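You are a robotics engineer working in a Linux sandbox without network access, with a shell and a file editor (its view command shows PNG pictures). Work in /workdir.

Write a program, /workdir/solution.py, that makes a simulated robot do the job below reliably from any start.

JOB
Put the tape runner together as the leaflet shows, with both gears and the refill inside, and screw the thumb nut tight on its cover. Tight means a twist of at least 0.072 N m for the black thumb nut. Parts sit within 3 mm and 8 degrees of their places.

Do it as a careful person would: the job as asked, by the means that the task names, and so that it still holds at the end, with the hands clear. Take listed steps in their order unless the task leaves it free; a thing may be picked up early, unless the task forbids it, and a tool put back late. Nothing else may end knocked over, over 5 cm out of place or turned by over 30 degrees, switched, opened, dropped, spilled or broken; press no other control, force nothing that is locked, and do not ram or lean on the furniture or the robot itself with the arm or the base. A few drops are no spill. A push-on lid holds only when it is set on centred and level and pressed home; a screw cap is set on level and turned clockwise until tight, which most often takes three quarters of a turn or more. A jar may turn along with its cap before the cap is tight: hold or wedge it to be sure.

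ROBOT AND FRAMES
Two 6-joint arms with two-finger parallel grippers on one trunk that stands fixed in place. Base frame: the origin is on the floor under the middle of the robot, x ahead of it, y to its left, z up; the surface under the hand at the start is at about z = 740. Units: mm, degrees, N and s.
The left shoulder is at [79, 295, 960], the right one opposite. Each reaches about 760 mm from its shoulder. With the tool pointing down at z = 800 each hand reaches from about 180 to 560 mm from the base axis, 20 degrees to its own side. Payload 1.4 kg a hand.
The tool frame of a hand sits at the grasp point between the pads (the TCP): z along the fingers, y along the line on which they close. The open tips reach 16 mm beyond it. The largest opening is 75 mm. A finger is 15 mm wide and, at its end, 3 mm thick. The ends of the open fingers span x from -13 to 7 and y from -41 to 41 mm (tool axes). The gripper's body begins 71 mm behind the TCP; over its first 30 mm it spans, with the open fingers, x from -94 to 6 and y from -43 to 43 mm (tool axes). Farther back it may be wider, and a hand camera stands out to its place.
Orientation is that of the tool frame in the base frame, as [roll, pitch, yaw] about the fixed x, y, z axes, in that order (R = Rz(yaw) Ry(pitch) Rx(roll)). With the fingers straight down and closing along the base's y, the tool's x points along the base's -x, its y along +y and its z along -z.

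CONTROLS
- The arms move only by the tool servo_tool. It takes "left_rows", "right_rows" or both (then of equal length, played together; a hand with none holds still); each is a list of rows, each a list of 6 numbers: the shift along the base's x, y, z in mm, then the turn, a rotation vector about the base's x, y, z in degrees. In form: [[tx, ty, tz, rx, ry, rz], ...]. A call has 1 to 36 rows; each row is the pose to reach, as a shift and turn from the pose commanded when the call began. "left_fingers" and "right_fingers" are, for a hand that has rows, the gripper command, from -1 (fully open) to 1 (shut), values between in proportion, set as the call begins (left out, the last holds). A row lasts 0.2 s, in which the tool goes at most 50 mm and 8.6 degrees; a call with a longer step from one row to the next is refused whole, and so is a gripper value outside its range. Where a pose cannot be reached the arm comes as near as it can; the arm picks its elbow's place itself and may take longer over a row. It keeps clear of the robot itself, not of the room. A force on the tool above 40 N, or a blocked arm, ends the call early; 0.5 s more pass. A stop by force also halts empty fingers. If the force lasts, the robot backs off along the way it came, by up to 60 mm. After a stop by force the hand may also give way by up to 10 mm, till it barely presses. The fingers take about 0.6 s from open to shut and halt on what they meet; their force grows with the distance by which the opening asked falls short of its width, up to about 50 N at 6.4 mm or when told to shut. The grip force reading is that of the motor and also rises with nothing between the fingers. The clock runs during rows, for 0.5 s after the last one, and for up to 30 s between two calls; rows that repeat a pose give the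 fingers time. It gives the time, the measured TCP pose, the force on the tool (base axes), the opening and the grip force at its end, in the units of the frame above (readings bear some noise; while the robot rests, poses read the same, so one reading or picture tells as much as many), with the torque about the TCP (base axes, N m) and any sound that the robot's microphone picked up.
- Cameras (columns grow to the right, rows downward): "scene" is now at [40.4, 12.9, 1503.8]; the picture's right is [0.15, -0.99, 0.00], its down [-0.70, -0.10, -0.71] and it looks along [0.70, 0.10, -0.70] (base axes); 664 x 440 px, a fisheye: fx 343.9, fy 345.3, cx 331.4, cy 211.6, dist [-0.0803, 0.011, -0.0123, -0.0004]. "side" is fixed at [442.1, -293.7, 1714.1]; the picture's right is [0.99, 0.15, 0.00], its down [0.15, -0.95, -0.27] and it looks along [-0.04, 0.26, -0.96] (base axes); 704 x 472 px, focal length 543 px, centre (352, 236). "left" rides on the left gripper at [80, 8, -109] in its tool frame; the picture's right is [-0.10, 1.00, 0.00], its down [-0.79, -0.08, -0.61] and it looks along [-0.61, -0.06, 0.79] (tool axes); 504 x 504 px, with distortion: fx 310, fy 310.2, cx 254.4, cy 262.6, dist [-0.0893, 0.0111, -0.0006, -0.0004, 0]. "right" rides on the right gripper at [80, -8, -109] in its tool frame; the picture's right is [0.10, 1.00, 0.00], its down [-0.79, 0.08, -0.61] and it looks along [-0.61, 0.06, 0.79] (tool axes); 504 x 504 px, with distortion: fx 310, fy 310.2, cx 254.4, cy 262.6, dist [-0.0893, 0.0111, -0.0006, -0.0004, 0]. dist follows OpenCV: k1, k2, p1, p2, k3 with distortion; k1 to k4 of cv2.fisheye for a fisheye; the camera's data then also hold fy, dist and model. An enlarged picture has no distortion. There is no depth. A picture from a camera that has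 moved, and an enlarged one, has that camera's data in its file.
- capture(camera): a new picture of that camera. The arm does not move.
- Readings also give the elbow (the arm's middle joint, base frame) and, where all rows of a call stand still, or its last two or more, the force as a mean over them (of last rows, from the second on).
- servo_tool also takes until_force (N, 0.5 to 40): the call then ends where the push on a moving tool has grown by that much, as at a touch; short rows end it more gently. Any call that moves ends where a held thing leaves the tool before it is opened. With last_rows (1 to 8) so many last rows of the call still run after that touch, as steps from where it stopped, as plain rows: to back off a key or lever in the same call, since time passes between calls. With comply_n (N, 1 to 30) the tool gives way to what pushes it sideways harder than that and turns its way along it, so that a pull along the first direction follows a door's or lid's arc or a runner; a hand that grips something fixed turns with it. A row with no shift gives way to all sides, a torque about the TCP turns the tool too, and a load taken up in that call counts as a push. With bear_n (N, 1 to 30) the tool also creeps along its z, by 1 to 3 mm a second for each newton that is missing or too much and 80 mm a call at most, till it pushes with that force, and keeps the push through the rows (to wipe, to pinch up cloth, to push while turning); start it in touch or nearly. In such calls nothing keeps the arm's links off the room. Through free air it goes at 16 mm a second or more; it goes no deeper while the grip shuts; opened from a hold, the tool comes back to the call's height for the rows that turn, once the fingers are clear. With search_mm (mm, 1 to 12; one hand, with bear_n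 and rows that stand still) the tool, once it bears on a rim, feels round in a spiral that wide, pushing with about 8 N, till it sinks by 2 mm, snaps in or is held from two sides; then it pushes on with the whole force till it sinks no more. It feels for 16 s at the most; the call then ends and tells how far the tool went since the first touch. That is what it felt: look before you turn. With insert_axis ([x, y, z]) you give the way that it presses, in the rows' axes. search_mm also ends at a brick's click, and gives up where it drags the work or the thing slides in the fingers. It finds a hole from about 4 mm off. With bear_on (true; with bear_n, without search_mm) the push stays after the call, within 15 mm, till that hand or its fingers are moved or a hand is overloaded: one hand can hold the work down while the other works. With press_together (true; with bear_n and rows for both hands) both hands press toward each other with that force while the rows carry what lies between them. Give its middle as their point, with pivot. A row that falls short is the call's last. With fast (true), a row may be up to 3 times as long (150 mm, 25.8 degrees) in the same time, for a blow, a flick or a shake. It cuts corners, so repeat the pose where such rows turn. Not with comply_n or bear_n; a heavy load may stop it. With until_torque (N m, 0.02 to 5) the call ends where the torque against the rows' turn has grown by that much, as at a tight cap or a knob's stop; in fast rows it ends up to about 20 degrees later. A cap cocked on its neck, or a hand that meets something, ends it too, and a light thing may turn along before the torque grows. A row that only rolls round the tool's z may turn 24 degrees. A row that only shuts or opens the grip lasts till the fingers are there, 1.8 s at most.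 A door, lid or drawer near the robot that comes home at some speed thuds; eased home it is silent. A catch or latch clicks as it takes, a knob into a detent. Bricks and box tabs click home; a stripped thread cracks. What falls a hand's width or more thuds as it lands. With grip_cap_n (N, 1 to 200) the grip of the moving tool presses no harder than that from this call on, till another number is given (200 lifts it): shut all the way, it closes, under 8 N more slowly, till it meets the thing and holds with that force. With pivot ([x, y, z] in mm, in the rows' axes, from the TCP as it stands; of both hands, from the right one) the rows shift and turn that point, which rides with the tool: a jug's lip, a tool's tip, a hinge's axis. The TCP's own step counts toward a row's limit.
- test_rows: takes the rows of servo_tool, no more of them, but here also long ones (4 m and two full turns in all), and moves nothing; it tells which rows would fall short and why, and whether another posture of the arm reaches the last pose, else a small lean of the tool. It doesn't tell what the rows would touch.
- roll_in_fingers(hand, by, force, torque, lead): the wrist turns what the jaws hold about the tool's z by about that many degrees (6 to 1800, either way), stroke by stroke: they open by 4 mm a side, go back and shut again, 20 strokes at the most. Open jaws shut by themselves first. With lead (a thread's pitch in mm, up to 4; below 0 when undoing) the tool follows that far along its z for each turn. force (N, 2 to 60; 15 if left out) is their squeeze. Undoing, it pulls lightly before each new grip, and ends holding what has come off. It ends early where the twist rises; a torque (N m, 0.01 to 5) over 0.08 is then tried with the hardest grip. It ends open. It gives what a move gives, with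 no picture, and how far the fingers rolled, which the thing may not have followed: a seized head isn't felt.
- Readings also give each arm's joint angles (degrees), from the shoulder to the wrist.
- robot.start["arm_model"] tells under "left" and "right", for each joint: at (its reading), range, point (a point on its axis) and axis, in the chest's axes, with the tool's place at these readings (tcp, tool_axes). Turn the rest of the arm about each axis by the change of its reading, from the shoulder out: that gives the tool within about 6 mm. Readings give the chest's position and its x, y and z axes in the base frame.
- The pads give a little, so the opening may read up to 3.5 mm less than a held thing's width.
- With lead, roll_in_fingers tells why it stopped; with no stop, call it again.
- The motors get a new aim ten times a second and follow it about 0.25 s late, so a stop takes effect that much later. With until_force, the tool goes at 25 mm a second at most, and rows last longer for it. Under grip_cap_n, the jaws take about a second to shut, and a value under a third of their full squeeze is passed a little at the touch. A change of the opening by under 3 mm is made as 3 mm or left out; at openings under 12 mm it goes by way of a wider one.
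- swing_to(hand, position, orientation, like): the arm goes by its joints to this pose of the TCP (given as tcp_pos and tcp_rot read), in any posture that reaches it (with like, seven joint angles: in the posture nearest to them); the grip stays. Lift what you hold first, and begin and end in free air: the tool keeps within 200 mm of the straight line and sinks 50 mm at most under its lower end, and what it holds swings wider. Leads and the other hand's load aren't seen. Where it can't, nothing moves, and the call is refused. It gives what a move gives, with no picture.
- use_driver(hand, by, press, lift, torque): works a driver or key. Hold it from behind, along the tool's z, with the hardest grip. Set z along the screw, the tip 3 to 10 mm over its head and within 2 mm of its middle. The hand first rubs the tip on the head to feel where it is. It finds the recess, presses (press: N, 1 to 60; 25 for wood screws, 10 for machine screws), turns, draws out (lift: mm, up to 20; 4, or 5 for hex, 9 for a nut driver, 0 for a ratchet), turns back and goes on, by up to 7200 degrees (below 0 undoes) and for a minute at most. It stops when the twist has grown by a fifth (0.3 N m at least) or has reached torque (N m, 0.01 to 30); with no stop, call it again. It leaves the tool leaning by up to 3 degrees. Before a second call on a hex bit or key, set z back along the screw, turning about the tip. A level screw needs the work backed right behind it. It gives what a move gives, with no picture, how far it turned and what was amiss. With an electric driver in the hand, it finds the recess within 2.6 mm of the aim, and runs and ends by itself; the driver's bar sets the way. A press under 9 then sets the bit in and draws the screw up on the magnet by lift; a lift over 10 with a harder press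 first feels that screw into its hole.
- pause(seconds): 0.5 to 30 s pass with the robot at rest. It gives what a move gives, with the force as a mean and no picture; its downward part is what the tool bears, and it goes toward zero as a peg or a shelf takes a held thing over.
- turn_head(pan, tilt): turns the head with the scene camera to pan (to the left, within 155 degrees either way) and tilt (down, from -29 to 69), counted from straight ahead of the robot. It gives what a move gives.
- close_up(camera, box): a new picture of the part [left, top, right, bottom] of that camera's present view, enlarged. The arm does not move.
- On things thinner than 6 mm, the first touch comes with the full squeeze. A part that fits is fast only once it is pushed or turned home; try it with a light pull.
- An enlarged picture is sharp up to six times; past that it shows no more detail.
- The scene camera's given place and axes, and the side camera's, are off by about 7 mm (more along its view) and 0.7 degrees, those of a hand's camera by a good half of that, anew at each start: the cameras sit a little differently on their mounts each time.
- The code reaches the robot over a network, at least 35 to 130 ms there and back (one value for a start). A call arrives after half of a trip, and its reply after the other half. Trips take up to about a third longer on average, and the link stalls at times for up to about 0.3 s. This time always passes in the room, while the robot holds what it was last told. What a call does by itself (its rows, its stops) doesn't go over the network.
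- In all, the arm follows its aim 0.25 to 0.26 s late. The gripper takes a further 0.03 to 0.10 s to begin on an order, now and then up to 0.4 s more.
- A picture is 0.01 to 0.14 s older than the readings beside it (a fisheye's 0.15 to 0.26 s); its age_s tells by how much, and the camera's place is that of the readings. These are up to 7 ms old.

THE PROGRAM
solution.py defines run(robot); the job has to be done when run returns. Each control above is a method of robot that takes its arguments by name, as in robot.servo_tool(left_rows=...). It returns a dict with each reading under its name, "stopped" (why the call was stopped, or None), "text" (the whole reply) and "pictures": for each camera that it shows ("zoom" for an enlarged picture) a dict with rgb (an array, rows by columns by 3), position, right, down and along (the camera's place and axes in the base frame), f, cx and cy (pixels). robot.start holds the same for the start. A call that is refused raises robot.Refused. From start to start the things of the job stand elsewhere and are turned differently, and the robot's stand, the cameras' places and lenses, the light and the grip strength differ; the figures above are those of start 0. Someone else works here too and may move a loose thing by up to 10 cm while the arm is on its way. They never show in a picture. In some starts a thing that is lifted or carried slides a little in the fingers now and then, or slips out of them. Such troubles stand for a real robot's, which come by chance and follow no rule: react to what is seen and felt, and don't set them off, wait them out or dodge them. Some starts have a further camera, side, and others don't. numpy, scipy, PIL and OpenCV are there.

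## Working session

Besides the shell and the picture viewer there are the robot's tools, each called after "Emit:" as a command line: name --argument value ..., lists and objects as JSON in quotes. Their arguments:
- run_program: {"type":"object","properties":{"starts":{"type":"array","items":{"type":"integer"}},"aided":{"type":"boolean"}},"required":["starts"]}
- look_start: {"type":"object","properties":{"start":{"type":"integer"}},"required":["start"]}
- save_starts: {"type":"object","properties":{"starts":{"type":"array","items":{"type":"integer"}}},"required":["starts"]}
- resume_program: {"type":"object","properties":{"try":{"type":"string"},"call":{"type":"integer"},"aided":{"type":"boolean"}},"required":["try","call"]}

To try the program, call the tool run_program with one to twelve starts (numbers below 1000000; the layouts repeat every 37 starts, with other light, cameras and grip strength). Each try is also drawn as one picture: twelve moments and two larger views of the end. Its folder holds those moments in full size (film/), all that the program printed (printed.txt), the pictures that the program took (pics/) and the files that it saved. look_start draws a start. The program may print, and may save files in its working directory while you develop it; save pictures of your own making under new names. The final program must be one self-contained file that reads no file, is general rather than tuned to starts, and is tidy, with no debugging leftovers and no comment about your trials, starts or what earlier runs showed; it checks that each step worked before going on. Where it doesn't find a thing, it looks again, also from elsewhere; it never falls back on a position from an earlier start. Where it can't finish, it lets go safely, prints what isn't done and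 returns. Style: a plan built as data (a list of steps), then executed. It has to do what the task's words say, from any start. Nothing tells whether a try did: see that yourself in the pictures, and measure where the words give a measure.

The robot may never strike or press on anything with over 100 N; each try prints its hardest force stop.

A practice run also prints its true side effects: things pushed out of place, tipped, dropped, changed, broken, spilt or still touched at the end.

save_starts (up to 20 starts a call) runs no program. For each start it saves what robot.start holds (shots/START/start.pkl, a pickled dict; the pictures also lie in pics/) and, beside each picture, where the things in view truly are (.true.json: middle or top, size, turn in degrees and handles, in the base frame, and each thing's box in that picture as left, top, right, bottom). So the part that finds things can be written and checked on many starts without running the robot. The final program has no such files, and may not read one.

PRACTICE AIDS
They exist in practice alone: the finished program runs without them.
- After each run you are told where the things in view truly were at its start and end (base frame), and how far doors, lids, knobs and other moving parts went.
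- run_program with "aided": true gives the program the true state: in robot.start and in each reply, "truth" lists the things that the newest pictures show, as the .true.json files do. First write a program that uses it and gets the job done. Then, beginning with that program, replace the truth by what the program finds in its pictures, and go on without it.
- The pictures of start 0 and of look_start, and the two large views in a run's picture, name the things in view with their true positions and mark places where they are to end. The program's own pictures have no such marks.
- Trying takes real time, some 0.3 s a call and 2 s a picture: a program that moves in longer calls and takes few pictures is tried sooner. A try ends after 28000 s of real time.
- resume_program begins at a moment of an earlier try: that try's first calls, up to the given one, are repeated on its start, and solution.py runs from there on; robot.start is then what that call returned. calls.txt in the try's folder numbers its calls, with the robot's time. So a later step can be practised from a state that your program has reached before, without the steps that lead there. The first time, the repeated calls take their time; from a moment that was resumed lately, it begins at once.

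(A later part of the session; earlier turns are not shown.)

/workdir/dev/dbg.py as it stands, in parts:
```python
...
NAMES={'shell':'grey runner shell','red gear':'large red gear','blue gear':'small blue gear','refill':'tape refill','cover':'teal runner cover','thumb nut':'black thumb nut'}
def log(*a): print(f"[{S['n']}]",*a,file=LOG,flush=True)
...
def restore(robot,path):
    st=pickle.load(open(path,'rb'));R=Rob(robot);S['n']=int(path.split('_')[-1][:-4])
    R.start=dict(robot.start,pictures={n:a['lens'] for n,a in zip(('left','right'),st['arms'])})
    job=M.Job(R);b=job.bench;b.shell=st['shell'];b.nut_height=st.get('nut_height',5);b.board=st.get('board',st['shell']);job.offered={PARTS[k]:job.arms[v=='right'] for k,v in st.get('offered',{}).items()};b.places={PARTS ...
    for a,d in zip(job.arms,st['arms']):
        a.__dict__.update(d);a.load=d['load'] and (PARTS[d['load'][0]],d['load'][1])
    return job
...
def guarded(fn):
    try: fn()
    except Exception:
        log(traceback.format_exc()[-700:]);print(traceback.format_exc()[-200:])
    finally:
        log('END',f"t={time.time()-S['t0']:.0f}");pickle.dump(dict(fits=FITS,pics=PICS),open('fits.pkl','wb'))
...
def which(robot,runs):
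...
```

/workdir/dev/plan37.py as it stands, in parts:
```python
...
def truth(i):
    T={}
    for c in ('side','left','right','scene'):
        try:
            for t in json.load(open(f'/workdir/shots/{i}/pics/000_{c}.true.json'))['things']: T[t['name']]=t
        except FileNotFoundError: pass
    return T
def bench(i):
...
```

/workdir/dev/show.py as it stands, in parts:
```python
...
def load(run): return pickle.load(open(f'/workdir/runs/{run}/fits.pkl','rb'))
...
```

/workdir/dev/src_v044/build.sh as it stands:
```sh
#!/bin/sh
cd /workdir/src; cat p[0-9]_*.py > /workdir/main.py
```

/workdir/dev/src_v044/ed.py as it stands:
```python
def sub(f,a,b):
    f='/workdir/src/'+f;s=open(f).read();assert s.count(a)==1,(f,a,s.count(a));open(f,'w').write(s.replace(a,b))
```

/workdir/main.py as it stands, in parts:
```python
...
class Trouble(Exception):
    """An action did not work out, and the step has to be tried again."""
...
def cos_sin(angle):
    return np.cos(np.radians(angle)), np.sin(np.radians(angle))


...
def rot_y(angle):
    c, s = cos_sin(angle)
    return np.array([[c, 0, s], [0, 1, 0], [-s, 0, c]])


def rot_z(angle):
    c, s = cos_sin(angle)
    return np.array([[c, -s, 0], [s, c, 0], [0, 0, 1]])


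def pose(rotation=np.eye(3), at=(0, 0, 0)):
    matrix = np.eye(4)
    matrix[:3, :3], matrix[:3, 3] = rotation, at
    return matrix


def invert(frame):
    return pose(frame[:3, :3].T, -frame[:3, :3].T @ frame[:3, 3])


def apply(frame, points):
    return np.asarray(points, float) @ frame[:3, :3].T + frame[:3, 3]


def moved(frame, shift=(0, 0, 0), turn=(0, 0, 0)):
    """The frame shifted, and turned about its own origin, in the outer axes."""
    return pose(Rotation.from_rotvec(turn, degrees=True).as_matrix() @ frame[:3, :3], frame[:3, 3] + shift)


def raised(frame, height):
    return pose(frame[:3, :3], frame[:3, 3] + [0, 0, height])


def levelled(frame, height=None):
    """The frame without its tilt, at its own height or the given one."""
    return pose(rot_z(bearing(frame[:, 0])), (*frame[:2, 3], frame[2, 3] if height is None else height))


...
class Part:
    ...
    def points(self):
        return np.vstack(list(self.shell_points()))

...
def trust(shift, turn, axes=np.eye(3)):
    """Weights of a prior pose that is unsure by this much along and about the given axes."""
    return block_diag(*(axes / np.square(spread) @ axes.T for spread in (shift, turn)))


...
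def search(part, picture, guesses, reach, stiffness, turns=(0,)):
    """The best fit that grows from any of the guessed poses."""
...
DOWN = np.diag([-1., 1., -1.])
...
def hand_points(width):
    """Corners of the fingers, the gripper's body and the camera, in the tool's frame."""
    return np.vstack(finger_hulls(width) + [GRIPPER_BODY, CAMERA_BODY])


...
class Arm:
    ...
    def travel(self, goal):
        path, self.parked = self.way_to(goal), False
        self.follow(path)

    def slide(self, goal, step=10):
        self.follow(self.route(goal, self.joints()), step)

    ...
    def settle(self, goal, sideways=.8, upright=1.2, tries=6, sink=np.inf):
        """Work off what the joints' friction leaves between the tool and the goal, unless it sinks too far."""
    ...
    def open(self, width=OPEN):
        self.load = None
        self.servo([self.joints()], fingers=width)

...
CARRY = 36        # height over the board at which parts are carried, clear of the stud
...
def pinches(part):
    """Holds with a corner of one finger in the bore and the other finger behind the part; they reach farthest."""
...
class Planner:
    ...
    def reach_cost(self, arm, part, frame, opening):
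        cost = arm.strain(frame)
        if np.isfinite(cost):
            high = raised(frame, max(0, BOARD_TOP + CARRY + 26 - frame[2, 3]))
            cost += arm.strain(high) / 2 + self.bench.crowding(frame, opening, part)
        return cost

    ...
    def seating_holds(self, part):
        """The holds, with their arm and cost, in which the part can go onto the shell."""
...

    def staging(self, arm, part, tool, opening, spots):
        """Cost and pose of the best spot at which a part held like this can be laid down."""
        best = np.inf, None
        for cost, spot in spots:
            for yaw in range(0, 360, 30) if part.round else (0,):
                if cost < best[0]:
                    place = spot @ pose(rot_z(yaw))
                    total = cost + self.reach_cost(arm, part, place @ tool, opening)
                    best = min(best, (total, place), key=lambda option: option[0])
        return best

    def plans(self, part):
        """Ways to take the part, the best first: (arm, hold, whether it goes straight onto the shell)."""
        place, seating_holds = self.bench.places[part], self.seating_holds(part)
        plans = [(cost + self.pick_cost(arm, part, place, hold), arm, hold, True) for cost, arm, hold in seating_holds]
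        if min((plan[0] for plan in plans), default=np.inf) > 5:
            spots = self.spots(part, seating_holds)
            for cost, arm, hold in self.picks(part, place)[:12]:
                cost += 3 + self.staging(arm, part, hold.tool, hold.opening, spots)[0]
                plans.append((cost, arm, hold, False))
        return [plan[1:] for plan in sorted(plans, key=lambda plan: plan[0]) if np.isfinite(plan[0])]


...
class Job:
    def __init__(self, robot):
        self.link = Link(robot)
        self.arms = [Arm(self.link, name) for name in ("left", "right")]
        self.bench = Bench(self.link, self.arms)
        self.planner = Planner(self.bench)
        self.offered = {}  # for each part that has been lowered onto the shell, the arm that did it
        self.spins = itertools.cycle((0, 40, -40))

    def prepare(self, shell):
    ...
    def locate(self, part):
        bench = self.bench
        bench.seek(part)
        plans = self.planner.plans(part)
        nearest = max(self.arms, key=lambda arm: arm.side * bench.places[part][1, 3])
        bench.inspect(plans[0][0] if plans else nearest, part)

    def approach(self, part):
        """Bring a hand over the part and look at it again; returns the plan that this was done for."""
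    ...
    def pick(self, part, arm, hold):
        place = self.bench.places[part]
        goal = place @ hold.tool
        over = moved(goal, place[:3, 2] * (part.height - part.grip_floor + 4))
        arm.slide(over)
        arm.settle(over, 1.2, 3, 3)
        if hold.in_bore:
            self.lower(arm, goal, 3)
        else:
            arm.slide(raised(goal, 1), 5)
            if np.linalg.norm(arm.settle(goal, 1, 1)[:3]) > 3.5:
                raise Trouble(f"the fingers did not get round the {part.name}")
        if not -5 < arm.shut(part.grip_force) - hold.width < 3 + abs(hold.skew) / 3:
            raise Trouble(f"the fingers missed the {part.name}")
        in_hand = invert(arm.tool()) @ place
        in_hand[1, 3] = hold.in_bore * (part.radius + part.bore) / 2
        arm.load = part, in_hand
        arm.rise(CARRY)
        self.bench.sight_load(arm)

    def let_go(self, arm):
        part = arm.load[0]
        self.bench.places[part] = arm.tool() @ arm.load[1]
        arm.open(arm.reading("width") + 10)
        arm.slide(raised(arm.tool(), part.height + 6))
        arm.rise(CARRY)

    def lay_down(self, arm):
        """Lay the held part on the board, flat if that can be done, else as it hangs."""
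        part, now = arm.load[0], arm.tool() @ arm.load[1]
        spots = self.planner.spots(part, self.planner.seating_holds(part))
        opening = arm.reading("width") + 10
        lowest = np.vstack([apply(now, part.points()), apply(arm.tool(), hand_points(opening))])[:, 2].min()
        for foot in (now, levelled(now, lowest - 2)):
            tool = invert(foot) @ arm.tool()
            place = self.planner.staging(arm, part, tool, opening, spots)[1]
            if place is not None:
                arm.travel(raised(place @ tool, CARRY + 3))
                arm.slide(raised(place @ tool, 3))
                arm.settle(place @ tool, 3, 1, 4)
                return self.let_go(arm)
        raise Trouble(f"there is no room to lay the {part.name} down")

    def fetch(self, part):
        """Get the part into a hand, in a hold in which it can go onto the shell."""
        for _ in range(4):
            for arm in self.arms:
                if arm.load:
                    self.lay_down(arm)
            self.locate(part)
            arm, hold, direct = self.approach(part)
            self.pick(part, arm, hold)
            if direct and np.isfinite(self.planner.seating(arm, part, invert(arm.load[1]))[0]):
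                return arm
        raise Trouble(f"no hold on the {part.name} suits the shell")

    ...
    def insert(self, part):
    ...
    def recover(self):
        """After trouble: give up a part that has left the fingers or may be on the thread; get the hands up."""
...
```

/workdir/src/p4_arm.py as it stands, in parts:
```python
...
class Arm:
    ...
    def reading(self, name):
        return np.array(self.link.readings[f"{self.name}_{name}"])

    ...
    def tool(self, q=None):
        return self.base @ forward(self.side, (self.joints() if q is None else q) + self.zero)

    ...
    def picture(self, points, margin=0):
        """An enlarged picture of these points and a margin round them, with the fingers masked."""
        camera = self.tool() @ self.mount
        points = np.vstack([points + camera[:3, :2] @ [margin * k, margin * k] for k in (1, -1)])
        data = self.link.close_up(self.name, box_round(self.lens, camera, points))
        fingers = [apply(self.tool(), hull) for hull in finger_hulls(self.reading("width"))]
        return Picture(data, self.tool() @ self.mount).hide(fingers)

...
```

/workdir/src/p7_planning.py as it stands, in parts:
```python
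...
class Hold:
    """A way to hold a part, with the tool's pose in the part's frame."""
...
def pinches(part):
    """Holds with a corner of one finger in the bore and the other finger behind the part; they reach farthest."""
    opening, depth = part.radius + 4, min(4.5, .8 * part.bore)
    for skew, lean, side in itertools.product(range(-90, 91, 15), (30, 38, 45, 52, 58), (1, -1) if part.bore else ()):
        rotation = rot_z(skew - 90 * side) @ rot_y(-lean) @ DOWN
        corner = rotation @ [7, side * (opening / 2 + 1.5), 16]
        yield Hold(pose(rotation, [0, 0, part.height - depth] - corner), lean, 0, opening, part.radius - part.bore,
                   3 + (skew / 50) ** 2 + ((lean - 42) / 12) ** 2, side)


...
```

```bash
cd /workdir; python3 dev/s.py 047; for s in 114 130 145; do echo == $s; sed -n '/STATE find/,$p' runs/047_start$s/dbg.txt | sed 's/| true mid-est/| T/; s/  */ /g' | grep -v "locate\|plans\|let_go\|approach \[" | cut -c1-130 | awk '/nudge/{l=$0;next}{if(l&&/lower ->/)print l; l="";print}' | head -42; done; echo; sed -n '/STATE find/,$p' runs/047_start136/dbg.txt | head -12 | cut -c1-220
```

```text
047_start111 OK@66
      EASY?PINCH pick-cover lower11T l23/35 w22.9 laydown EASY cover END 107 t=146
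047_start112 OK@65
      EASY blue gear EASY?PINCH pick-refill lower9T l-6/46 w13.0 laydown EASY refill EASY cover END 109 t=139
047_start114 OK@62
      EASY refill EASY?PINCH pick-cover lower11T l-18/47 w22.9 [92]STOP(stopped in row 5 (left hand): the held thing left the tool; the commanded pose is now) [92]!the cover slipped out of the fingers! EASY?PINCH pick-cover lower15T l-20/45 w23.1 laydown EASY cover END 148 t=183
047_start116 OK@67
      EASY blue gear EASY?PINCH pick-cover lower11T l-2/30 w22.2 laydown EASY cover END 108 t=130
047_start129 OK@63
      EASY?PINCH pick-refill lower7T l3/46 w12.9 laydown EASY refill EASY?PINCH pick-cover lower11T r42/44 w22.4 laydown EASY cover END 142 t=189
047_start130 OK@80
      EASY blue gear EASY?PINCH pick-cover lower10T r11/34 w0.0 [106]!the fingers missed the cover! EASY?PINCH pick-cover lower15T r10/35 w22.8 laydown EASY cover END 149 t=179
047_start136 OK@64
      EASY blue gear [74]!no hand gets at the refill where it lies! [79]!no hand gets at the refill where it lies! [84]!no hand gets at the refill where it lies! [89]!no hand gets at the refill where it lies! EASY cover END 96 t=111
047_start145 OK@74
      EASY blue gear EASY?PINCH pick-cover lower17T l-24/32 w0.0 [111]!the fingers missed the cover! EASY?PINCH pick-cover lower9T l-24/31 w0.0 [137]!the fingers missed the cover! EASY?PINCH pick-cover lower14T l-24/32 w22.3 laydown EASY cover END 180 t=204
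== 114
[62] STATE find the shell and calibrate the arms
[67] inspect refill q=0.97 [542.9 277. 750.6] yaw 98.8 tilt 5.6 | T [ 6.4 -9.7 -0.3] yaw 99.0 tilt 7
[67] EASY refill
[70] inspect cover q=0.94 [628.2 -13. 746.2] yaw -97.0 tilt 12.5 | T [10.3 -6.2 -0. ] yaw -97.0 tilt 12
[75] approach cover q=0.94 [629.2 -12.8 746. ] yaw -97.4 tilt 12.0 | T [ 9.5 -6.4 0.2] yaw -97.0 tilt 12
[75] EASY?PINCH
[75] pick ['cover', 'left'] t=88
[79] settle [-1.6 -1.2 -0.2 0.1 0.3 -0.3]
[79] lower ['left'] t=90
[81] settle [-0.2 -0. -1.6 -0.2 -0.1 0.1]
[90] nudge [0. 0. 6.2 0. 0. 0. ] -> [ 2.2 -2.6 0.7 -0.3 -0.7 0.1] [-1.1 0. -1. ]
[90] lower -> True
[90] HOLD l-18/47
[91] shut 22.9
[92] STOP stopped in row 5 (left hand): the held thing left the tool; the commanded pose is now the measured one
[92] TROUBLE the cover slipped out of the fingers
[92] follow gap [ 4.4 -2.9 11.8 -1. -1.4 -0.1] [-12.2 6.3 1.6]
[92] recover [] t=104
[103] identify red gear q=0.79 [405. 155.9 749. ] yaw -1.7 tilt 0.3 | T [ 6. -6.9 0. ] yaw -66.0 tilt 0
[104] identify blue gear q=0.84 [360.7 -96.9 749. ] yaw 2.6 tilt 0.4 | T [ 8.3 -8.1 0. ] yaw 102.0 tilt 0
[105] identify refill q=0.97 [545.3 273.3 749. ] yaw 98.2 tilt 6.8 | T [ 3.7 -6.1 2.1] yaw 99.0 tilt 7
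[106] identify cover q=0.94 [617.7 -13.7 749. ] yaw -99.4 tilt 15.3 | T [11.6 -5.4 -2.3] yaw -99.0 tilt 15
[107] identify thumb nut q=0.90 [419.3 11.2 749. ] yaw 8.7 tilt 0.4 | T [ 7.7 -7.2 0.6] yaw 170.0 tilt 0
[107] SURVEY ((0, 58),) []
[111] inspect cover q=0.93 [619.4 -14.1 747.1] yaw -99.0 tilt 14.4 | T [ 9.7 -5. -0.4] yaw -99.0 tilt 15
[116] approach cover q=0.95 [620.5 -12.9 746.9] yaw -99.1 tilt 14.2 | T [ 8.8 -6.2 -0.2] yaw -99.0 tilt 15
[116] EASY?PINCH
[116] pick ['cover', 'left'] t=137
[117] settle [ 0.8 -0.8 2. -0.3 -0.6 0. ]
[117] lower ['left'] t=139
[125] settle [-0. 1. -0.6 0.2 0.3 0.1]
[132] nudge [0. 0. 5.7 0. 0. 0. ] -> [ 2.7 -2.2 -0.6 -0.4 -0.4 0.2] [ 0.8 0.1 -0.1]
[132] lower -> True
[132] HOLD l-20/45
[133] shut 23.1
[136] sight_load cover q=0.73 [614.6 -8.9 801.1] yaw -99.4 tilt 14.2 | T [12.9 -7.1 1. ] yaw -99.0 tilt 13
[136] in hand [ 22.7 -15.2 20.9] up [-48.1 -0.9] x -55.4
[136] lay_down ['left'] t=162
[142] settle [-1. 2. -2.9 0.4 0.3 0. ]
[148] inspect cover q=0.99 [444.8 -66.6 750.5] yaw -91.3 tilt 0.6 | T [ 9.7 -4.6 -1.3] yaw -91.0 tilt 0
[148] EASY cover
[148] END t=183
== 130
[80] STATE find the shell and calibrate the arms
[83] inspect blue gear q=0.91 [ 432.6 -275.9 747.9] yaw -2.9 tilt 35.1 | T [-5.6 3. -1.6] yaw 27.0 tilt 36
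[83] EASY blue gear
[86] inspect cover q=0.92 [626.1 -67.1 749.3] yaw -89.2 tilt 20.9 | T [-5.6 0.2 -0.4] yaw -88.0 tilt 21
[91] approach cover q=0.94 [627.5 -65.4 749.4] yaw -88.6 tilt 20.6 | T [-7.3 -1.4 -0.2] yaw -88.0 tilt 21
[91] EASY?PINCH
[91] pick ['cover', 'right'] t=108
[95] settle [ 1. -1. 1.8 0. -0. -0.1]
[95] lower ['right'] t=112
[97] settle [-0.5 -0.3 -0.5 -0.1 0. 0.2]
[105] nudge [ 2.1 -0.8 6.1 0. 0. -1. ] -> [ 0.5 0.7 3.2 -0.1 -0.2 0.1] [10.9 4.1 -1.6]
[105] lower -> True
[105] HOLD r11/34
[106] shut 0.0
[106] TROUBLE the fingers missed the cover
[106] recover [] t=128
[113] inspect cover q=0.95 [625.7 -65.2 749.6] yaw -89.0 tilt 20.5 | T [-5.2 1.3 -0.6] yaw -89.0 tilt 20
[118] approach cover q=0.93 [627.6 -63.3 749.5] yaw -88.7 tilt 20.1 | T [-7.3 -0.6 -0.4] yaw -89.0 tilt 20
[118] EASY?PINCH
[118] pick ['cover', 'right'] t=144
[120] settle [-0.6 -0.5 0.4 -0.2 0.4 0. ]
[120] lower ['right'] t=145
[126] settle [ 0.4 -0.3 -1. -0.2 0. 0.2]
[135] nudge [0. 0. 6.5 0. 0. 0. ] -> [ 1.3 0.9 0.5 0.1 -0.4 0. ] [1. 0.2 0.5]
[135] lower -> True
[135] HOLD r10/35
[136] shut 22.8
[139] sight_load cover q=0.81 [622.3 -63.6 798. ] yaw -89.1 tilt 19.5 | T [-6.6 -1.2 -0.9] yaw -90.0 tilt 19
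[139] in hand [ 20.6 -15.2 25. ] up [-44.2 -0.3] x -55.3
[139] lay_down ['right'] t=163
[143] settle [ 0.4 -0.2 0.1 0.5 0.1 -0.2]
[149] inspect cover q=0.99 [455. -74.1 749.6] yaw -150.3 tilt 0.5 | T [-3.8 0.8 -0.7] yaw -150.0 tilt 0
[149] EASY cover
[149] END t=179
== 145
[74] STATE find the shell and calibrate the arms
[81] inspect blue gear q=0.77 [ 318.5 -181.7 743.9] yaw -3.5 tilt 1.0 | T [ 1.5 -5.4 -3.9] yaw 165.0 tilt 0
[81] EASY blue gear
[84] inspect cover q=0.94 [576.1 42.8 749.5] yaw 75.7 tilt 18.0 | T [-1.6 -5.7 0.1] yaw 77.0 tilt 18
[89] approach cover q=0.94 [582.8 39.3 750.5] yaw 75.7 tilt 17.6 | T [-8.3 -2.2 -0.7] yaw 77.0 tilt 18
[89] EASY?PINCH
[89] pick ['cover', 'left'] t=98
[93] settle [-5.4 4.4 -9.4 0.6 1.3 -0. ]
[93] lower ['left'] t=101
[101] settle [-0.3 0. -2.9 0.1 -0.1 -0.1]
[110] nudge [0. 0. 6.4 0. 0. 0. ] -> [ 4.6 -2.6 -0.4 -0.5 -1.3 -0. ] [-3. 2.2 1.3]
[110] lower -> True
[110] HOLD l-24/32
[111] shut 0.0
[111] TROUBLE the fingers missed the cover
[111] recover [] t=120
[118] inspect cover q=0.97 [576.4 43.3 749.8] yaw 75.9 tilt 17.9 | T [-1.8 -6.2 -0.1] yaw 76.0 tilt 18
[123] approach cover q=0.94 [582.7 40.2 750. ] yaw 75.5 tilt 17.5 | T [-8.3 -3.1 -0.3] yaw 76.0 tilt 18
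[123] EASY?PINCH
[123] pick ['cover', 'left'] t=137
[127] settle [ 1.9 0.3 5.1 -0.2 -0.5 0.2]
[127] lower ['left'] t=140
[129] settle [-0.5 -0.4 -1.5 0.2 -0.1 -0.3]
[136] nudge [0. 0. 5.9 0. 0. 0. ] -> [ 1.5 -1.2 1.1 -0.2 -0.5 -0.2] [-0.7 1.1 1.6]
[136] lower -> True
[136] HOLD l-24/31
[137] shut 0.0
[137] TROUBLE the fingers missed the cover
[137] recover [] t=152
[144] inspect cover q=0.97 [578.1 41.7 749.2] yaw 76.1 tilt 17.2 | T [-1.4 -6.7 -0.6] yaw 77.0 tilt 17
[149] approach cover q=0.95 [582.8 39.1 749.5] yaw 76.0 tilt 16.6 | T [-6.1 -4. -0.9] yaw 77.0 tilt 17
[149] EASY?PINCH
[149] pick ['cover', 'left'] t=166
[151] settle [-0.3 0.3 2.5 0.2 0.2 0.3]
[151] lower ['left'] t=167
[159] settle [-0.3 1. -1. -0. -0. 0.1]
[165] nudge [0. 0. 5.5 0. 0. 0. ] -> [ 2.1 -1.6 0.7 -0.2 -0.6 0. ] [-1.7 0.8 0.3]
[165] lower -> True
[165] HOLD l-24/32
[166] shut 22.3
[169] sight_load cover q=0.78 [577.9 41.1 801.9] yaw 74.4 tilt 18.2 | T [-6.1 -4.8 -0.2] yaw 76.0 tilt 18
[169] in hand [20. 15.2 26.7] up [-41.3 0. ] x 55.8

[64] STATE find the shell and calibrate the arms
[64] locate ['blue gear'] t=73
[64]   plans 58 [('left', -90, 20, 0, 0, True), ('left', -75, 20, 0, 0, True)]
[71]   inspect blue gear q=0.89 [ 354.9 -142.4  747.8] yaw 1.3 tilt 36.1 | true mid-est [ 7.2 -5.6 -1.5] yaw 125.0 tilt 36
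[71] EASY blue gear
[71] locate ['refill'] t=82
[71]   plans 1 [('left', -105, 52, 0, 1, False)]
[74]   inspect refill q=0.94 [625.2 171.4 747.2] yaw 88.8 tilt 23.9 | true mid-est [  8.  -13.3  -0.2] yaw 87.0 tilt 24
[74] approach ['refill'] t=86
[74]   plans 1 [('left', -105, 52, 0, 1, False)]
[74] TROUBLE no hand gets at the refill where it lies
[74] recover [] t=87
```

```bash
cd /workdir/src; python3 - <<'E'
from ed import sub
sub('p7_planning.py','''    opening, depth = part.radius + 4, min(4.5, .8 * part.bore)
    for skew, lean, side in itertools.product(range(-90, 91, 15), (30, 38, 45, 52, 58), (1, -1) if part.bore else ()):
        rotation = rot_z(skew - 90 * side) @ rot_y(-lean) @ DOWN
        corner = rotation @ [7, side * (opening / 2 + 1.5), 16]
        yield Hold(pose(rotation, [0, 0, part.height - depth] - corner), lean, 0, opening, part.radius - part.bore,
                   3 + (skew / 50) ** 2 + ((lean - 42) / 12) ** 2, side)
''','''    opening = part.radius + 4
    for skew, lean, side in itertools.product(range(-90, 91, 15), range(31, 67, 7), (1, -1) if part.bore else ()):
        rotation = rot_z(skew - 90 * side) @ rot_y(-lean) @ DOWN
        back, up = min(4.5, .8 * part.bore) * np.array(cos_sin(lean))
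        on_axis = [7 - back, side * (opening / 2 + 1.5), 16 - up]
        yield Hold(pose(rotation, [0, 0, part.height] - rotation @ on_axis), lean, 0, opening, part.radius - part.bore,
                   3 + (skew / 50) ** 2 + ((lean - 42) / 14) ** 2, side)
''')
E
sh build.sh; cd ..; python3 dev/plan37.py 3 18 19 25 34
cat > dev/pinch_test.py <<'E'
from dbg import *
def see(job,arm,part,place,tag):
    pic=arm.picture(M.apply(place,[[0,0,part.height]]),30)
    p,q=M.search(part,pic,[place],4,M.trust(2,2))
    t=pic.truth.get(NAMES[part.name]);log(tag,t and (t['centre'],t['yaw'],t['tilt']),'w',arm.reading('width'),'tool',arm.tool()[:3,3],arm.reading('ft_force'))
_lo=M.Job.lower
def lower(s,arm,goal,guide):
    part=S['part'];see(s,arm,part,s.bench.places[part],'over')
    r=_lo(s,arm,goal,guide);see(s,arm,part,s.bench.places[part],'down');return r
M.Job.lower=lower
def test(robot,path,part,n=4):
    S['part']=part
    def go():
        job=restore(robot,path)
        for k in range(n):
            try:
                job.locate(part);arm,hold,_=job.approach(part);job.pick(part,arm,hold);job.lay_down(arm);return
            except M.Trouble: job.recover()
    guarded(go)
E
cat > solution.py <<'E'
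import sys; sys.path.insert(0,'/workdir/dev')
from pinch_test import *
def run(robot): test(robot,which(robot,['047']),M.COVER)
E
```

```text
3 red:91lD-14/0=0 blu:65lD20/0=0 ref:10lD20/0=1 cov:3rP52/0=4 thu:70lD20/0=0
18 red:100lD0/0=0 blu:87lD-14/0=0 ref:12lP45/0=3 cov:4rP52/0=4 thu:71lD10/0=0
19 red:93lD20/0=0 blu:39rD20/0=0 ref:7lD30/0=1 cov:2rP52/0=4 thu:91lD20/0=0
25 red:86lD-14/0=0 blu:29lD20/0=0 ref:3lP52/0=4 cov:12rs-14/0=0 thu:61lD20/0=0
34 red:86lD0/0=0 blu:46lD20/0=1 ref:4lD10/-10=1 cov:11lP45/0=3 thu:89lD0/0=0
```

Emit:
resume_program --try "047_start145" --call 74 --aided true

```text
start 145: the program ran to its end; ended at 156 s after 39 calls; force stops 0; side effects: none; picture: runs/048_start145/film.png
truly, at the start (base frame, mm): large red gear middle [468.0, -21.0, 756.0], turned 175.0 degrees; small blue gear middle [320.0, -187.0, 747.0], turned 165.0 degrees; tape refill middle [519.0, 331.0, 754.0], turned 152.0 degrees; teal runner cover middle [584.0, 64.0, 756.0], turned 77.0 degrees; black thumb nut middle [375.0, 143.0, 754.0], turned -123.0 degrees; runner parts board middle [445.0, 80.0, 747.0], turned -90.0 degrees; grey runner shell middle [480.0, 76.0, 762.0], turned -90.0 degrees
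truly, at the end (base frame, mm): large red gear middle [468.0, -21.0, 756.0], turned 175.0 degrees; small blue gear middle [320.0, -187.0, 747.0], turned 165.0 degrees; tape refill middle [519.0, 331.0, 754.0], turned 152.0 degrees; teal runner cover middle [404.0, 259.0, 758.0], turned 91.0 degrees; black thumb nut middle [375.0, 143.0, 754.0], turned -123.0 degrees; runner parts board middle [445.0, 80.0, 747.0], turned -90.0 degrees; grey runner shell middle [480.0, 76.0, 762.0], turned -90.0 degrees; tape runner leaflet middle [762.0, 11.0, 873.0], turned -93.0 degrees
```

```bash
cd /workdir; sed 's/| true mid-est/| T/; s/  */ /g' runs/048_start145/dbg.txt | cut -c1-150 | head -50; python3 dev/show.py 048_start145 approach,cover see,cover
```

```text
[0] RESUME (0.0, '/workdir/runs/047_start145/state_74.pkl')
[74] locate ['cover'] t=47
[74] plans 12 [('left', -105, 45, 0, 1, False), ('right', -75, 52, 0, 1, False)]
[81] inspect cover q=0.93 [576.6 43.1 749.1] yaw 75.9 tilt 17.8 | T [-2. -5.9 0.5] yaw 77.0 tilt 18
[81] approach ['cover'] t=56
[81] plans 10 [('right', -75, 52, 0, 1, False), ('left', -105, 45, 0, 1, False)]
[89] approach cover q=0.97 [579.1 41.6 749.2] yaw 75.4 tilt 17.6 | T [-4.7 -4.4 0.7] yaw 77.0 tilt 18
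[89] EASY?PINCH
[89] pick ['cover', 'right'] t=66
[91] settle [ 0.2 -1.1 -1.9 -0.3 0.2 0. ]
[92] see cover q=0.93 [578. 41.6 748.8] yaw 75.7 tilt 17.4 | T [-3.5 -4.5 0.9] yaw 77.0 tilt 18
[92] over ([584.0, 64.0, 756.0], 77.0, 18) w 31.0 tool [585.1 25.9 796.1] [-2.2 -2.3 -0.6]
[92] lower ['right'] t=69
[93] nudge [-3.6 -1. -5. -0.2 0.2 0. ] -> [ 0.3 -1.3 8.1 -0.1 0.2 -0. ] [ 3. 1.8 -0.5]
[94] nudge [-0.3 1.1 -1. 0.1 -0.2 0. ] -> [-0.3 0.3 7.8 -0.1 0.1 0.1] [ 4.4 2.6 -0.5]
[94] settle [ 0.3 -0.3 -0.8 0.1 -0.1 -0.1]
[95] nudge [ 0.2 -0.1 -3. 0. -0. -0. ] -> [ 0.3 0.7 8.1 0. -0.1 0.1] [-0.8 -1.3 -0.1]
[96] nudge [-0.1 -0.3 -3. -0. 0.1 -0.1] -> [ 0.1 0.5 4.9 0.1 -0.2 0.1] [3.4 1.8 0.9]
[97] nudge [-0.1 -0.3 -3. -0. 0.1 -0.1] -> [ 1.5 1.5 5.1 0.3 -0.5 0.1] [1. 1.2 0.4]
[98] nudge [-0.8 -0.7 -3. -0.1 0.2 -0.1] -> [ 1.2 1.2 1.6 0.3 -0.6 0.1] [3.8 2.6 1.9]
[99] nudge [-0.6 -0.6 -3. -0.2 0.3 -0. ] -> [ 0. 0.3 1.4 0.1 -0.2 0.1] [-0.9 -1.6 -0.2]
[100] nudge [-0. -0.2 -3. -0. 0.1 -0.1] -> [ 0. 0.3 0. 0. -0.1 0.1] [-4.9 -3.6 1.6]
[101] nudge [-0. -0. -3. -0. 0. -0.] -> [ 2. 1.6 0.7 0.3 -0.7 0. ] [10.8 7.4 0.9]
[102] nudge [0. 0. 6.7 0. 0. 0. ] -> [ 1.3 0.9 0.2 0.1 -0.6 0. ] [ 5.4 3. -1.1]
[102] lower -> True
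[103] see cover q=0.71 [578.2 42.3 748.2] yaw 75.5 tilt 17.9 | T [-2.9 -5.1 0.6] yaw 77.0 tilt 18
[103] down ([585.0, 64.0, 755.0], 77.0, 18) w 31.0 tool [582.2 25.7 780.6] [ 5.4 3. -1.1]
[103] HOLD r-0/35
[104] shut 22.3
[106] sight_load cover q=0.84 [575.8 39.5 794.4] yaw 76.1 tilt 19.2 | T [-3.4 -5.4 -0.4] yaw 77.0 tilt 20
[106] in hand [21.1 15.2 24.6] up [-45.9 -0.3] x 55.6
[106] lay_down ['right'] t=84
[110] settle [-0.9 -1. -0.8 -0.3 0.2 -0. ]
[110] let_go ['right'] t=93
[113] END t=97
```

View /workdir/v/f.png

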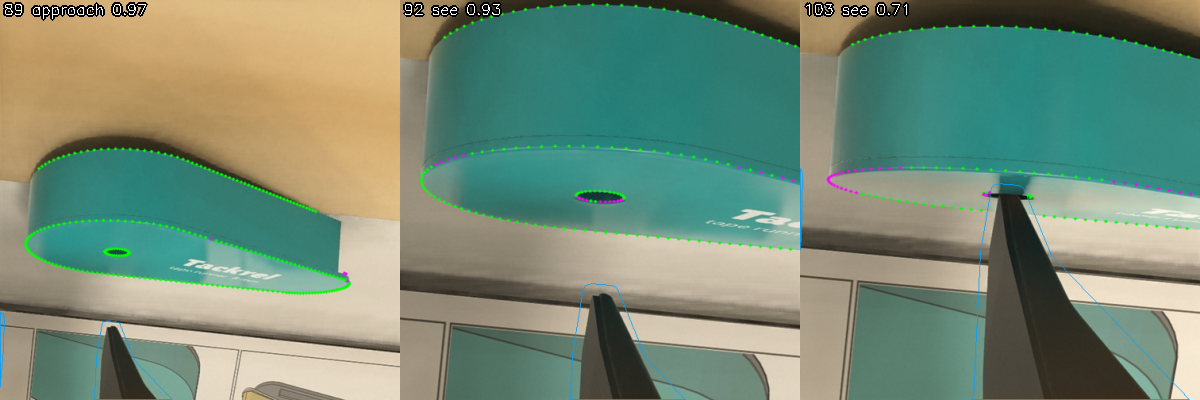

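```bash
cd /workdir/src; python3 - <<'E'
from ed import sub
s=open('p7_planning.py').read()
a=s.index('    def staging');b=s.index('    def plans')
s=s[:a]+'''    def staging(self, arm, part, place, frame, opening, spots):
        """Cost and tool pose of the best way to lay down a part at this place in a hand at this frame.

        It is laid flat if that can be done, else as it hangs.
        """
        lowest = np.vstack([apply(place, part.points()), apply(frame, hand_points(opening))])[:, 2].min()
        best = np.inf, None
        for extra, foot in enumerate((place, levelled(place, lowest - 2))):
            for (cost, spot), yaw in itertools.product(spots, range(0, 360 if part.round else 1, 30)):
                if cost + extra < best[0]:
                    goal = spot @ pose(rot_z(yaw)) @ invert(foot) @ frame
                    total = cost + extra + self.reach_cost(arm, part, goal, opening)
                    best = min(best, (total, goal), key=lambda option: option[0])
        return best

'''+s[b:]
open('p7_planning.py','w').write(s)
sub('p7_planning.py','self.staging(arm, part, hold.tool, hold.opening, spots)[0]','self.staging(arm, part, place, place @ hold.tool, hold.opening, spots)[0]')
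s=open('p8_job.py').read()
a=s.index('    def lay_down');b=s.index('    def fetch')
s=s[:a]+'''    def lay_down(self, arm):
        part, place = arm.load[0], arm.tool() @ arm.load[1]
        spots = self.planner.spots(part, self.planner.seating_holds(part))
        goal = self.planner.staging(arm, part, place, arm.tool(), arm.reading("width") + 10, spots)[1]
        if goal is None:
            raise Trouble(f"there is no room to lay the {part.name} down")
        arm.travel(raised(goal, CARRY + 3))
        arm.slide(raised(goal, 3))
        arm.settle(goal, 3, 1, 4)
        self.let_go(arm)

'''+s[b:]
open('p8_job.py','w').write(s)
sub('p8_job.py','''            self.lower(arm, goal, 3)
        else:''','''            self.lower(arm, moved(goal, np.cross(goal[:3, 1], place[:3, 2]) * next(self.pinch_aims)), 3)
        else:''')
sub('p8_job.py','''        self.spins = itertools.cycle((0, 40, -40))
''','''        self.spins = itertools.cycle((0, 40, -40))       # from which side a part on the shell is looked at anew
        self.pinch_aims = itertools.cycle((-1, -4, 1.5))  # how far beyond the bore's middle a finger is set down
''')
E
sh build.sh; cd ..; python3 - <<'E'
import sys;sys.path.insert(0,'/workdir')
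import main as M,numpy as np
h=next(M.pinches(M.COVER));T=h.tool
print(np.cross(T[:3,1],[0,0,1])@T[:3,2])  # >0: along the lean
E
time python3 dev/plan37.py 1 3 9 18 19 25 34
cat > solution.py <<'E'
import sys; sys.path.insert(0,'/workdir/dev')
from dbg import *
M.ATTEMPTS=5
E
```

```text
0.5150380749100542
1 red:120lD0/0=0 blu:73rD-14/0=0 ref:12lP45/0=3 cov:12rD20/0=1 thu:128lD0/0=0
3 red:91lD-14/0=0 blu:65lD20/0=0 ref:10lD20/0=1 cov:8rP52/0=4 thu:70lD20/0=0
9 red:122rD0/0=0 blu:12rs-28/0=2 ref:12ls20/0=0 cov:15rD0/0=0 thu:114rD0/0=0
18 red:100lD0/0=0 blu:87lD-14/0=0 ref:12lP45/0=3 cov:11rP52/0=4 thu:71lD10/0=0
19 red:93lD20/0=0 blu:39rD20/0=0 ref:7lD30/0=1 cov:12rP52/0=4 thu:91lD20/0=0
25 red:86lD-14/0=0 blu:29lD20/0=0 ref:12lP52/0=4 cov:12rs-14/0=0 thu:61lD20/0=0
34 red:86lD0/0=0 blu:46lD20/0=1 ref:4lD10/-10=1 cov:12lP45/0=3 thu:89lD0/0=0
real	0m10.763s
user	0m10.641s
sys	0m0.085s
```

Emit:
run_program --starts '[149,151,155,158,166,167,173,182]' --aided true

```text
start 149: the program ran to its end; ended at 1162 s after 890 calls; force stops 0; side effects: none; picture: runs/049_start149/film.png
truly, at the start (base frame, mm): large red gear middle [359.0, 141.0, 756.0], turned 165.0 degrees; small blue gear middle [397.0, -254.0, 747.0], turned -143.0 degrees; tape refill middle [549.0, 152.0, 745.0], turned -96.0 degrees; teal runner cover middle [510.0, -111.0, 758.0], turned -55.0 degrees; black thumb nut middle [313.0, 59.0, 754.0], turned -23.0 degrees; runner parts board middle [395.0, 80.0, 747.0], turned -90.0 degrees; grey runner shell middle [430.0, 76.0, 762.0], turned -90.0 degrees; tape runner leaflet middle [708.0, 76.0, 873.0], turned -96.0 degrees
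truly, at the end (base frame, mm): large red gear middle [431.0, 102.0, 758.0], turned 128.0 degrees; small blue gear middle [430.0, 71.0, 758.0], turned 150.0 degrees; tape refill middle [429.0, 66.0, 760.0], turned -92.0 degrees; teal runner cover middle [431.0, 74.0, 760.0], turned -92.0 degrees; black thumb nut middle [431.0, 102.0, 774.0], turned 15.0 degrees; red foam heart middle [537.0, -489.0, 754.0], turned -90.0 degrees; foam sticker f middle [540.0, -423.0, 754.0], turned -90.0 degrees; foam sticker o middle [540.0, -555.0, 754.0], turned -90.0 degrees; foam sticker c middle [618.0, -489.0, 754.0], turned -90.0 degrees; foam sticker p middle [618.0, -423.0, 754.0], turned -90.0 degrees; foam sticker n middle [618.0, -555.0, 754.0], turned -90.0 degrees; runner parts board middle [396.0, 80.0, 747.0], turned -90.0 degrees
Trying to screw the thumb nut tight: the thumb nut is not in its place.
Trying to screw the thumb nut tight: no hand gets at the thumb nut where it lies.
The tape runner is together and its thumb nut is tight.

start 151: the program ran to its end; ended at 911 s after 686 calls; force stops 0; side effects: none; picture: runs/049_start151/film.png
truly, at the start (base frame, mm): large red gear middle [411.0, 149.0, 756.0], turned -66.0 degrees; small blue gear middle [369.0, -105.0, 756.0], turned 102.0 degrees; tape refill middle [544.0, 303.0, 752.0], turned 99.0 degrees; teal runner cover middle [637.0, -47.0, 755.0], turned -97.0 degrees; black thumb nut middle [427.0, 4.0, 754.0], turned 170.0 degrees; runner parts board middle [495.0, 30.0, 747.0], turned -90.0 degrees; grey runner shell middle [530.0, 26.0, 762.0], turned -90.0 degrees
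truly, at the end (base frame, mm): large red gear middle [532.0, 51.0, 758.0], turned 13.0 degrees; small blue gear middle [531.0, 20.0, 758.0], turned 88.0 degrees; tape refill middle [531.0, 15.0, 760.0], turned -92.0 degrees; teal runner cover middle [531.0, 23.0, 760.0], turned -91.0 degrees; black thumb nut middle [532.0, 50.0, 774.0], turned 158.0 degrees; foam sticker f middle [640.0, -473.0, 754.0], turned -90.0 degrees; red foam heart middle [637.0, -539.0, 754.0], turned -90.0 degrees; foam sticker o middle [640.0, -605.0, 754.0], turned -90.0 degrees
The tape runner is together and its thumb nut is tight.

start 155: the program ran to its end; ended at 1053 s after 843 calls; force stops 0; side effects: none; picture: runs/049_start155/film.png
truly, at the start (base frame, mm): large red gear middle [407.0, 15.0, 756.0], turned 177.0 degrees; small blue gear middle [318.0, -60.0, 756.0], turned -3.0 degrees; tape refill middle [564.0, 206.0, 754.0], turned 130.0 degrees; teal runner cover middle [588.0, 44.0, 755.0], turned -92.0 degrees; black thumb nut middle [394.0, 110.0, 754.0], turned 87.0 degrees; runner parts board middle [445.0, 80.0, 747.0], turned -90.0 degrees; grey runner shell middle [480.0, 76.0, 762.0], turned -90.0 degrees
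truly, at the end (base frame, mm): large red gear middle [357.0, 283.0, 758.0], turned 141.0 degrees; small blue gear middle [361.0, 252.0, 758.0], turned 0.0 degrees; tape refill middle [363.0, 248.0, 760.0], turned -81.0 degrees; teal runner cover middle [364.0, 256.0, 763.0], turned -78.0 degrees; black thumb nut middle [358.0, 283.0, 778.0], turned -134.0 degrees; grey runner shell middle [360.0, 255.0, 762.0], turned -85.0 degrees; red foam heart middle [587.0, -489.0, 754.0], turned -90.0 degrees; foam sticker f middle [590.0, -423.0, 754.0], turned -90.0 degrees; foam sticker o middle [590.0, -555.0, 754.0], turned -90.0 degrees
Trying to put the cover on: the cover slipped out of the fingers.
Trying to put the cover on: the cover slipped out of the fingers.
Trying to put the cover on: the cover slipped out of the fingers.
Trying to screw the thumb nut tight: the left arm fell short.
Trying to screw the thumb nut tight: the thumb nut slipped out of the fingers.
Trying to screw the thumb nut tight: the hand was hindered in turning the nut: it left its path.
Trying to screw the thumb nut tight: the thumb nut slipped out of the fingers.
Trying to screw the thumb nut tight: the thumb nut is not where it was seen.
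Not done: screw the thumb nut tight.

start 158: the program ran to its end; ended at 899 s after 661 calls; force stops 0; side effects: none; picture: runs/049_start158/film.png
truly, at the start (base frame, mm): large red gear middle [521.0, -74.0, 756.0], turned 56.0 degrees; small blue gear middle [370.0, 2.0, 756.0], turned -156.0 degrees; tape refill middle [538.0, 234.0, 754.0], turned -156.0 degrees; teal runner cover middle [630.0, -180.0, 755.0], turned 74.0 degrees; black thumb nut middle [446.0, 87.0, 754.0], turned -106.0 degrees; runner parts board middle [495.0, 30.0, 747.0], turned -90.0 degrees; grey runner shell middle [530.0, 26.0, 762.0], turned -90.0 degrees; foam sticker f middle [640.0, -473.0, 754.0], turned -90.0 degrees; red foam heart middle [637.0, -539.0, 754.0], turned -90.0 degrees
truly, at the end (base frame, mm): large red gear middle [532.0, 52.0, 758.0], turned 58.0 degrees; small blue gear middle [531.0, 22.0, 758.0], turned -176.0 degrees; tape refill middle [530.0, 17.0, 760.0], turned -92.0 degrees; teal runner cover middle [531.0, 25.0, 760.0], turned -91.0 degrees; black thumb nut middle [532.0, 53.0, 774.0], turned -94.0 degrees; foam sticker f middle [640.0, -473.0, 754.0], turned -90.0 degrees; red foam heart middle [637.0, -539.0, 754.0], turned -90.0 degrees
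Trying to put the red gear on the tall stud: the red gear is not where it was seen.
The tape runner is together and its thumb nut is tight.

start 166: the program ran to its end; ended at 937 s after 693 calls; force stops 0; side effects: none; picture: runs/049_start166/film.png
truly, at the start (base frame, mm): large red gear middle [409.0, 130.0, 756.0], turned -167.0 degrees; small blue gear middle [428.0, -72.0, 756.0], turned -54.0 degrees; tape refill middle [654.0, 296.0, 745.0], turned 92.0 degrees; teal runner cover middle [637.0, -42.0, 755.0], turned 96.0 degrees; black thumb nut middle [443.0, 43.0, 754.0], turned 152.0 degrees; runner parts board middle [495.0, 80.0, 747.0], turned -90.0 degrees; grey runner shell middle [530.0, 76.0, 762.0], turned -90.0 degrees
truly, at the end (base frame, mm): large red gear middle [532.0, 100.0, 758.0], turned -89.0 degrees; small blue gear middle [531.0, 69.0, 758.0], turned 27.0 degrees; tape refill middle [529.0, 64.0, 760.0], turned -95.0 degrees; teal runner cover middle [531.0, 73.0, 760.0], turned -91.0 degrees; black thumb nut middle [532.0, 100.0, 774.0], turned -167.0 degrees; red foam heart middle [637.0, -489.0, 754.0], turned -90.0 degrees; foam sticker f middle [640.0, -423.0, 754.0], turned -90.0 degrees; foam sticker o middle [640.0, -555.0, 754.0], turned -90.0 degrees
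Trying to start the thumb nut on the stud: the thumb nut is not where it was seen.
The tape runner is together and its thumb nut is tight.

start 167: the program ran to its end; ended at 1236 s after 941 calls; force stops 0; side effects: none; picture: runs/049_start167/film.png
truly, at the start (base frame, mm): large red gear middle [447.0, 2.0, 756.0], turned 180.0 degrees; small blue gear middle [427.0, -277.0, 752.0], turned 27.0 degrees; tape refill middle [575.0, 197.0, 754.0], turned 53.0 degrees; teal runner cover middle [624.0, -94.0, 756.0], turned -88.0 degrees; black thumb nut middle [425.0, 64.0, 754.0], turned 129.0 degrees; runner parts board middle [495.0, -20.0, 747.0], turned -90.0 degrees; grey runner shell middle [530.0, -24.0, 762.0], turned -90.0 degrees
truly, at the end (base frame, mm): large red gear middle [533.0, 2.0, 758.0], turned 148.0 degrees; small blue gear middle [532.0, -29.0, 758.0], turned -96.0 degrees; tape refill middle [532.0, -33.0, 760.0], turned -93.0 degrees; teal runner cover middle [532.0, -26.0, 760.0], turned -91.0 degrees; black thumb nut middle [533.0, 1.0, 774.0], turned 99.0 degrees; foam sticker f middle [640.0, -523.0, 754.0], turned -90.0 degrees; red foam heart middle [637.0, -589.0, 754.0], turned -90.0 degrees
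Trying to screw the thumb nut tight: the fingers missed the thumb nut.
The tape runner is together and its thumb nut is tight.

start 173: the program ran to its end; ended at 1031 s after 731 calls; force stops 0; side effects: none; picture: runs/049_start173/film.png
truly, at the start (base frame, mm): large red gear middle [429.0, -19.0, 756.0], turned 34.0 degrees; small blue gear middle [358.0, -148.0, 752.0], turned 126.0 degrees; tape refill middle [636.0, 194.0, 750.0], turned 87.0 degrees; teal runner cover middle [590.0, -180.0, 758.0], turned 83.0 degrees; black thumb nut middle [407.0, 134.0, 754.0], turned -178.0 degrees; runner parts board middle [495.0, 30.0, 747.0], turned -90.0 degrees; grey runner shell middle [530.0, 26.0, 762.0], turned -90.0 degrees
truly, at the end (base frame, mm): large red gear middle [533.0, 48.0, 758.0], turned -11.0 degrees; small blue gear middle [532.0, 17.0, 758.0], turned 113.0 degrees; tape refill middle [531.0, 12.0, 760.0], turned -92.0 degrees; teal runner cover middle [531.0, 21.0, 760.0], turned -91.0 degrees; black thumb nut middle [532.0, 49.0, 774.0], turned 147.0 degrees; foam sticker f middle [640.0, -473.0, 754.0], turned -90.0 degrees; red foam heart middle [637.0, -539.0, 754.0], turned -90.0 degrees; foam sticker o middle [640.0, -605.0, 754.0], turned -90.0 degrees
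The tape runner is together and its thumb nut is tight.

start 182: the program ran to its end; ended at 881 s after 668 calls; force stops 0; side effects: none; picture: runs/049_start182/film.png
truly, at the start (base frame, mm): large red gear middle [468.0, -21.0, 756.0], turned 175.0 degrees; small blue gear middle [320.0, -187.0, 747.0], turned 165.0 degrees; tape refill middle [519.0, 331.0, 754.0], turned 152.0 degrees; teal runner cover middle [584.0, 64.0, 756.0], turned 77.0 degrees; black thumb nut middle [375.0, 143.0, 754.0], turned -123.0 degrees; runner parts board middle [445.0, 80.0, 747.0], turned -90.0 degrees; grey runner shell middle [480.0, 76.0, 762.0], turned -90.0 degrees
truly, at the end (base frame, mm): large red gear middle [482.0, 100.0, 758.0], turned 11.0 degrees; small blue gear middle [481.0, 69.0, 758.0], turned -170.0 degrees; tape refill middle [481.0, 64.0, 760.0], turned -92.0 degrees; teal runner cover middle [481.0, 72.0, 760.0], turned -91.0 degrees; black thumb nut middle [482.0, 100.0, 774.0], turned -73.0 degrees; red foam heart middle [587.0, -489.0, 754.0], turned -90.0 degrees; foam sticker f middle [590.0, -423.0, 754.0], turned -90.0 degrees; foam sticker o middle [590.0, -555.0, 754.0], turned -90.0 degrees; foam sticker c middle [668.0, -489.0, 754.0], turned -90.0 degrees; foam sticker p middle [668.0, -423.0, 754.0], turned -90.0 degrees
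Trying to put the cover on: the cover slipped out of the fingers.
The tape runner is together and its thumb nut is tight.
```

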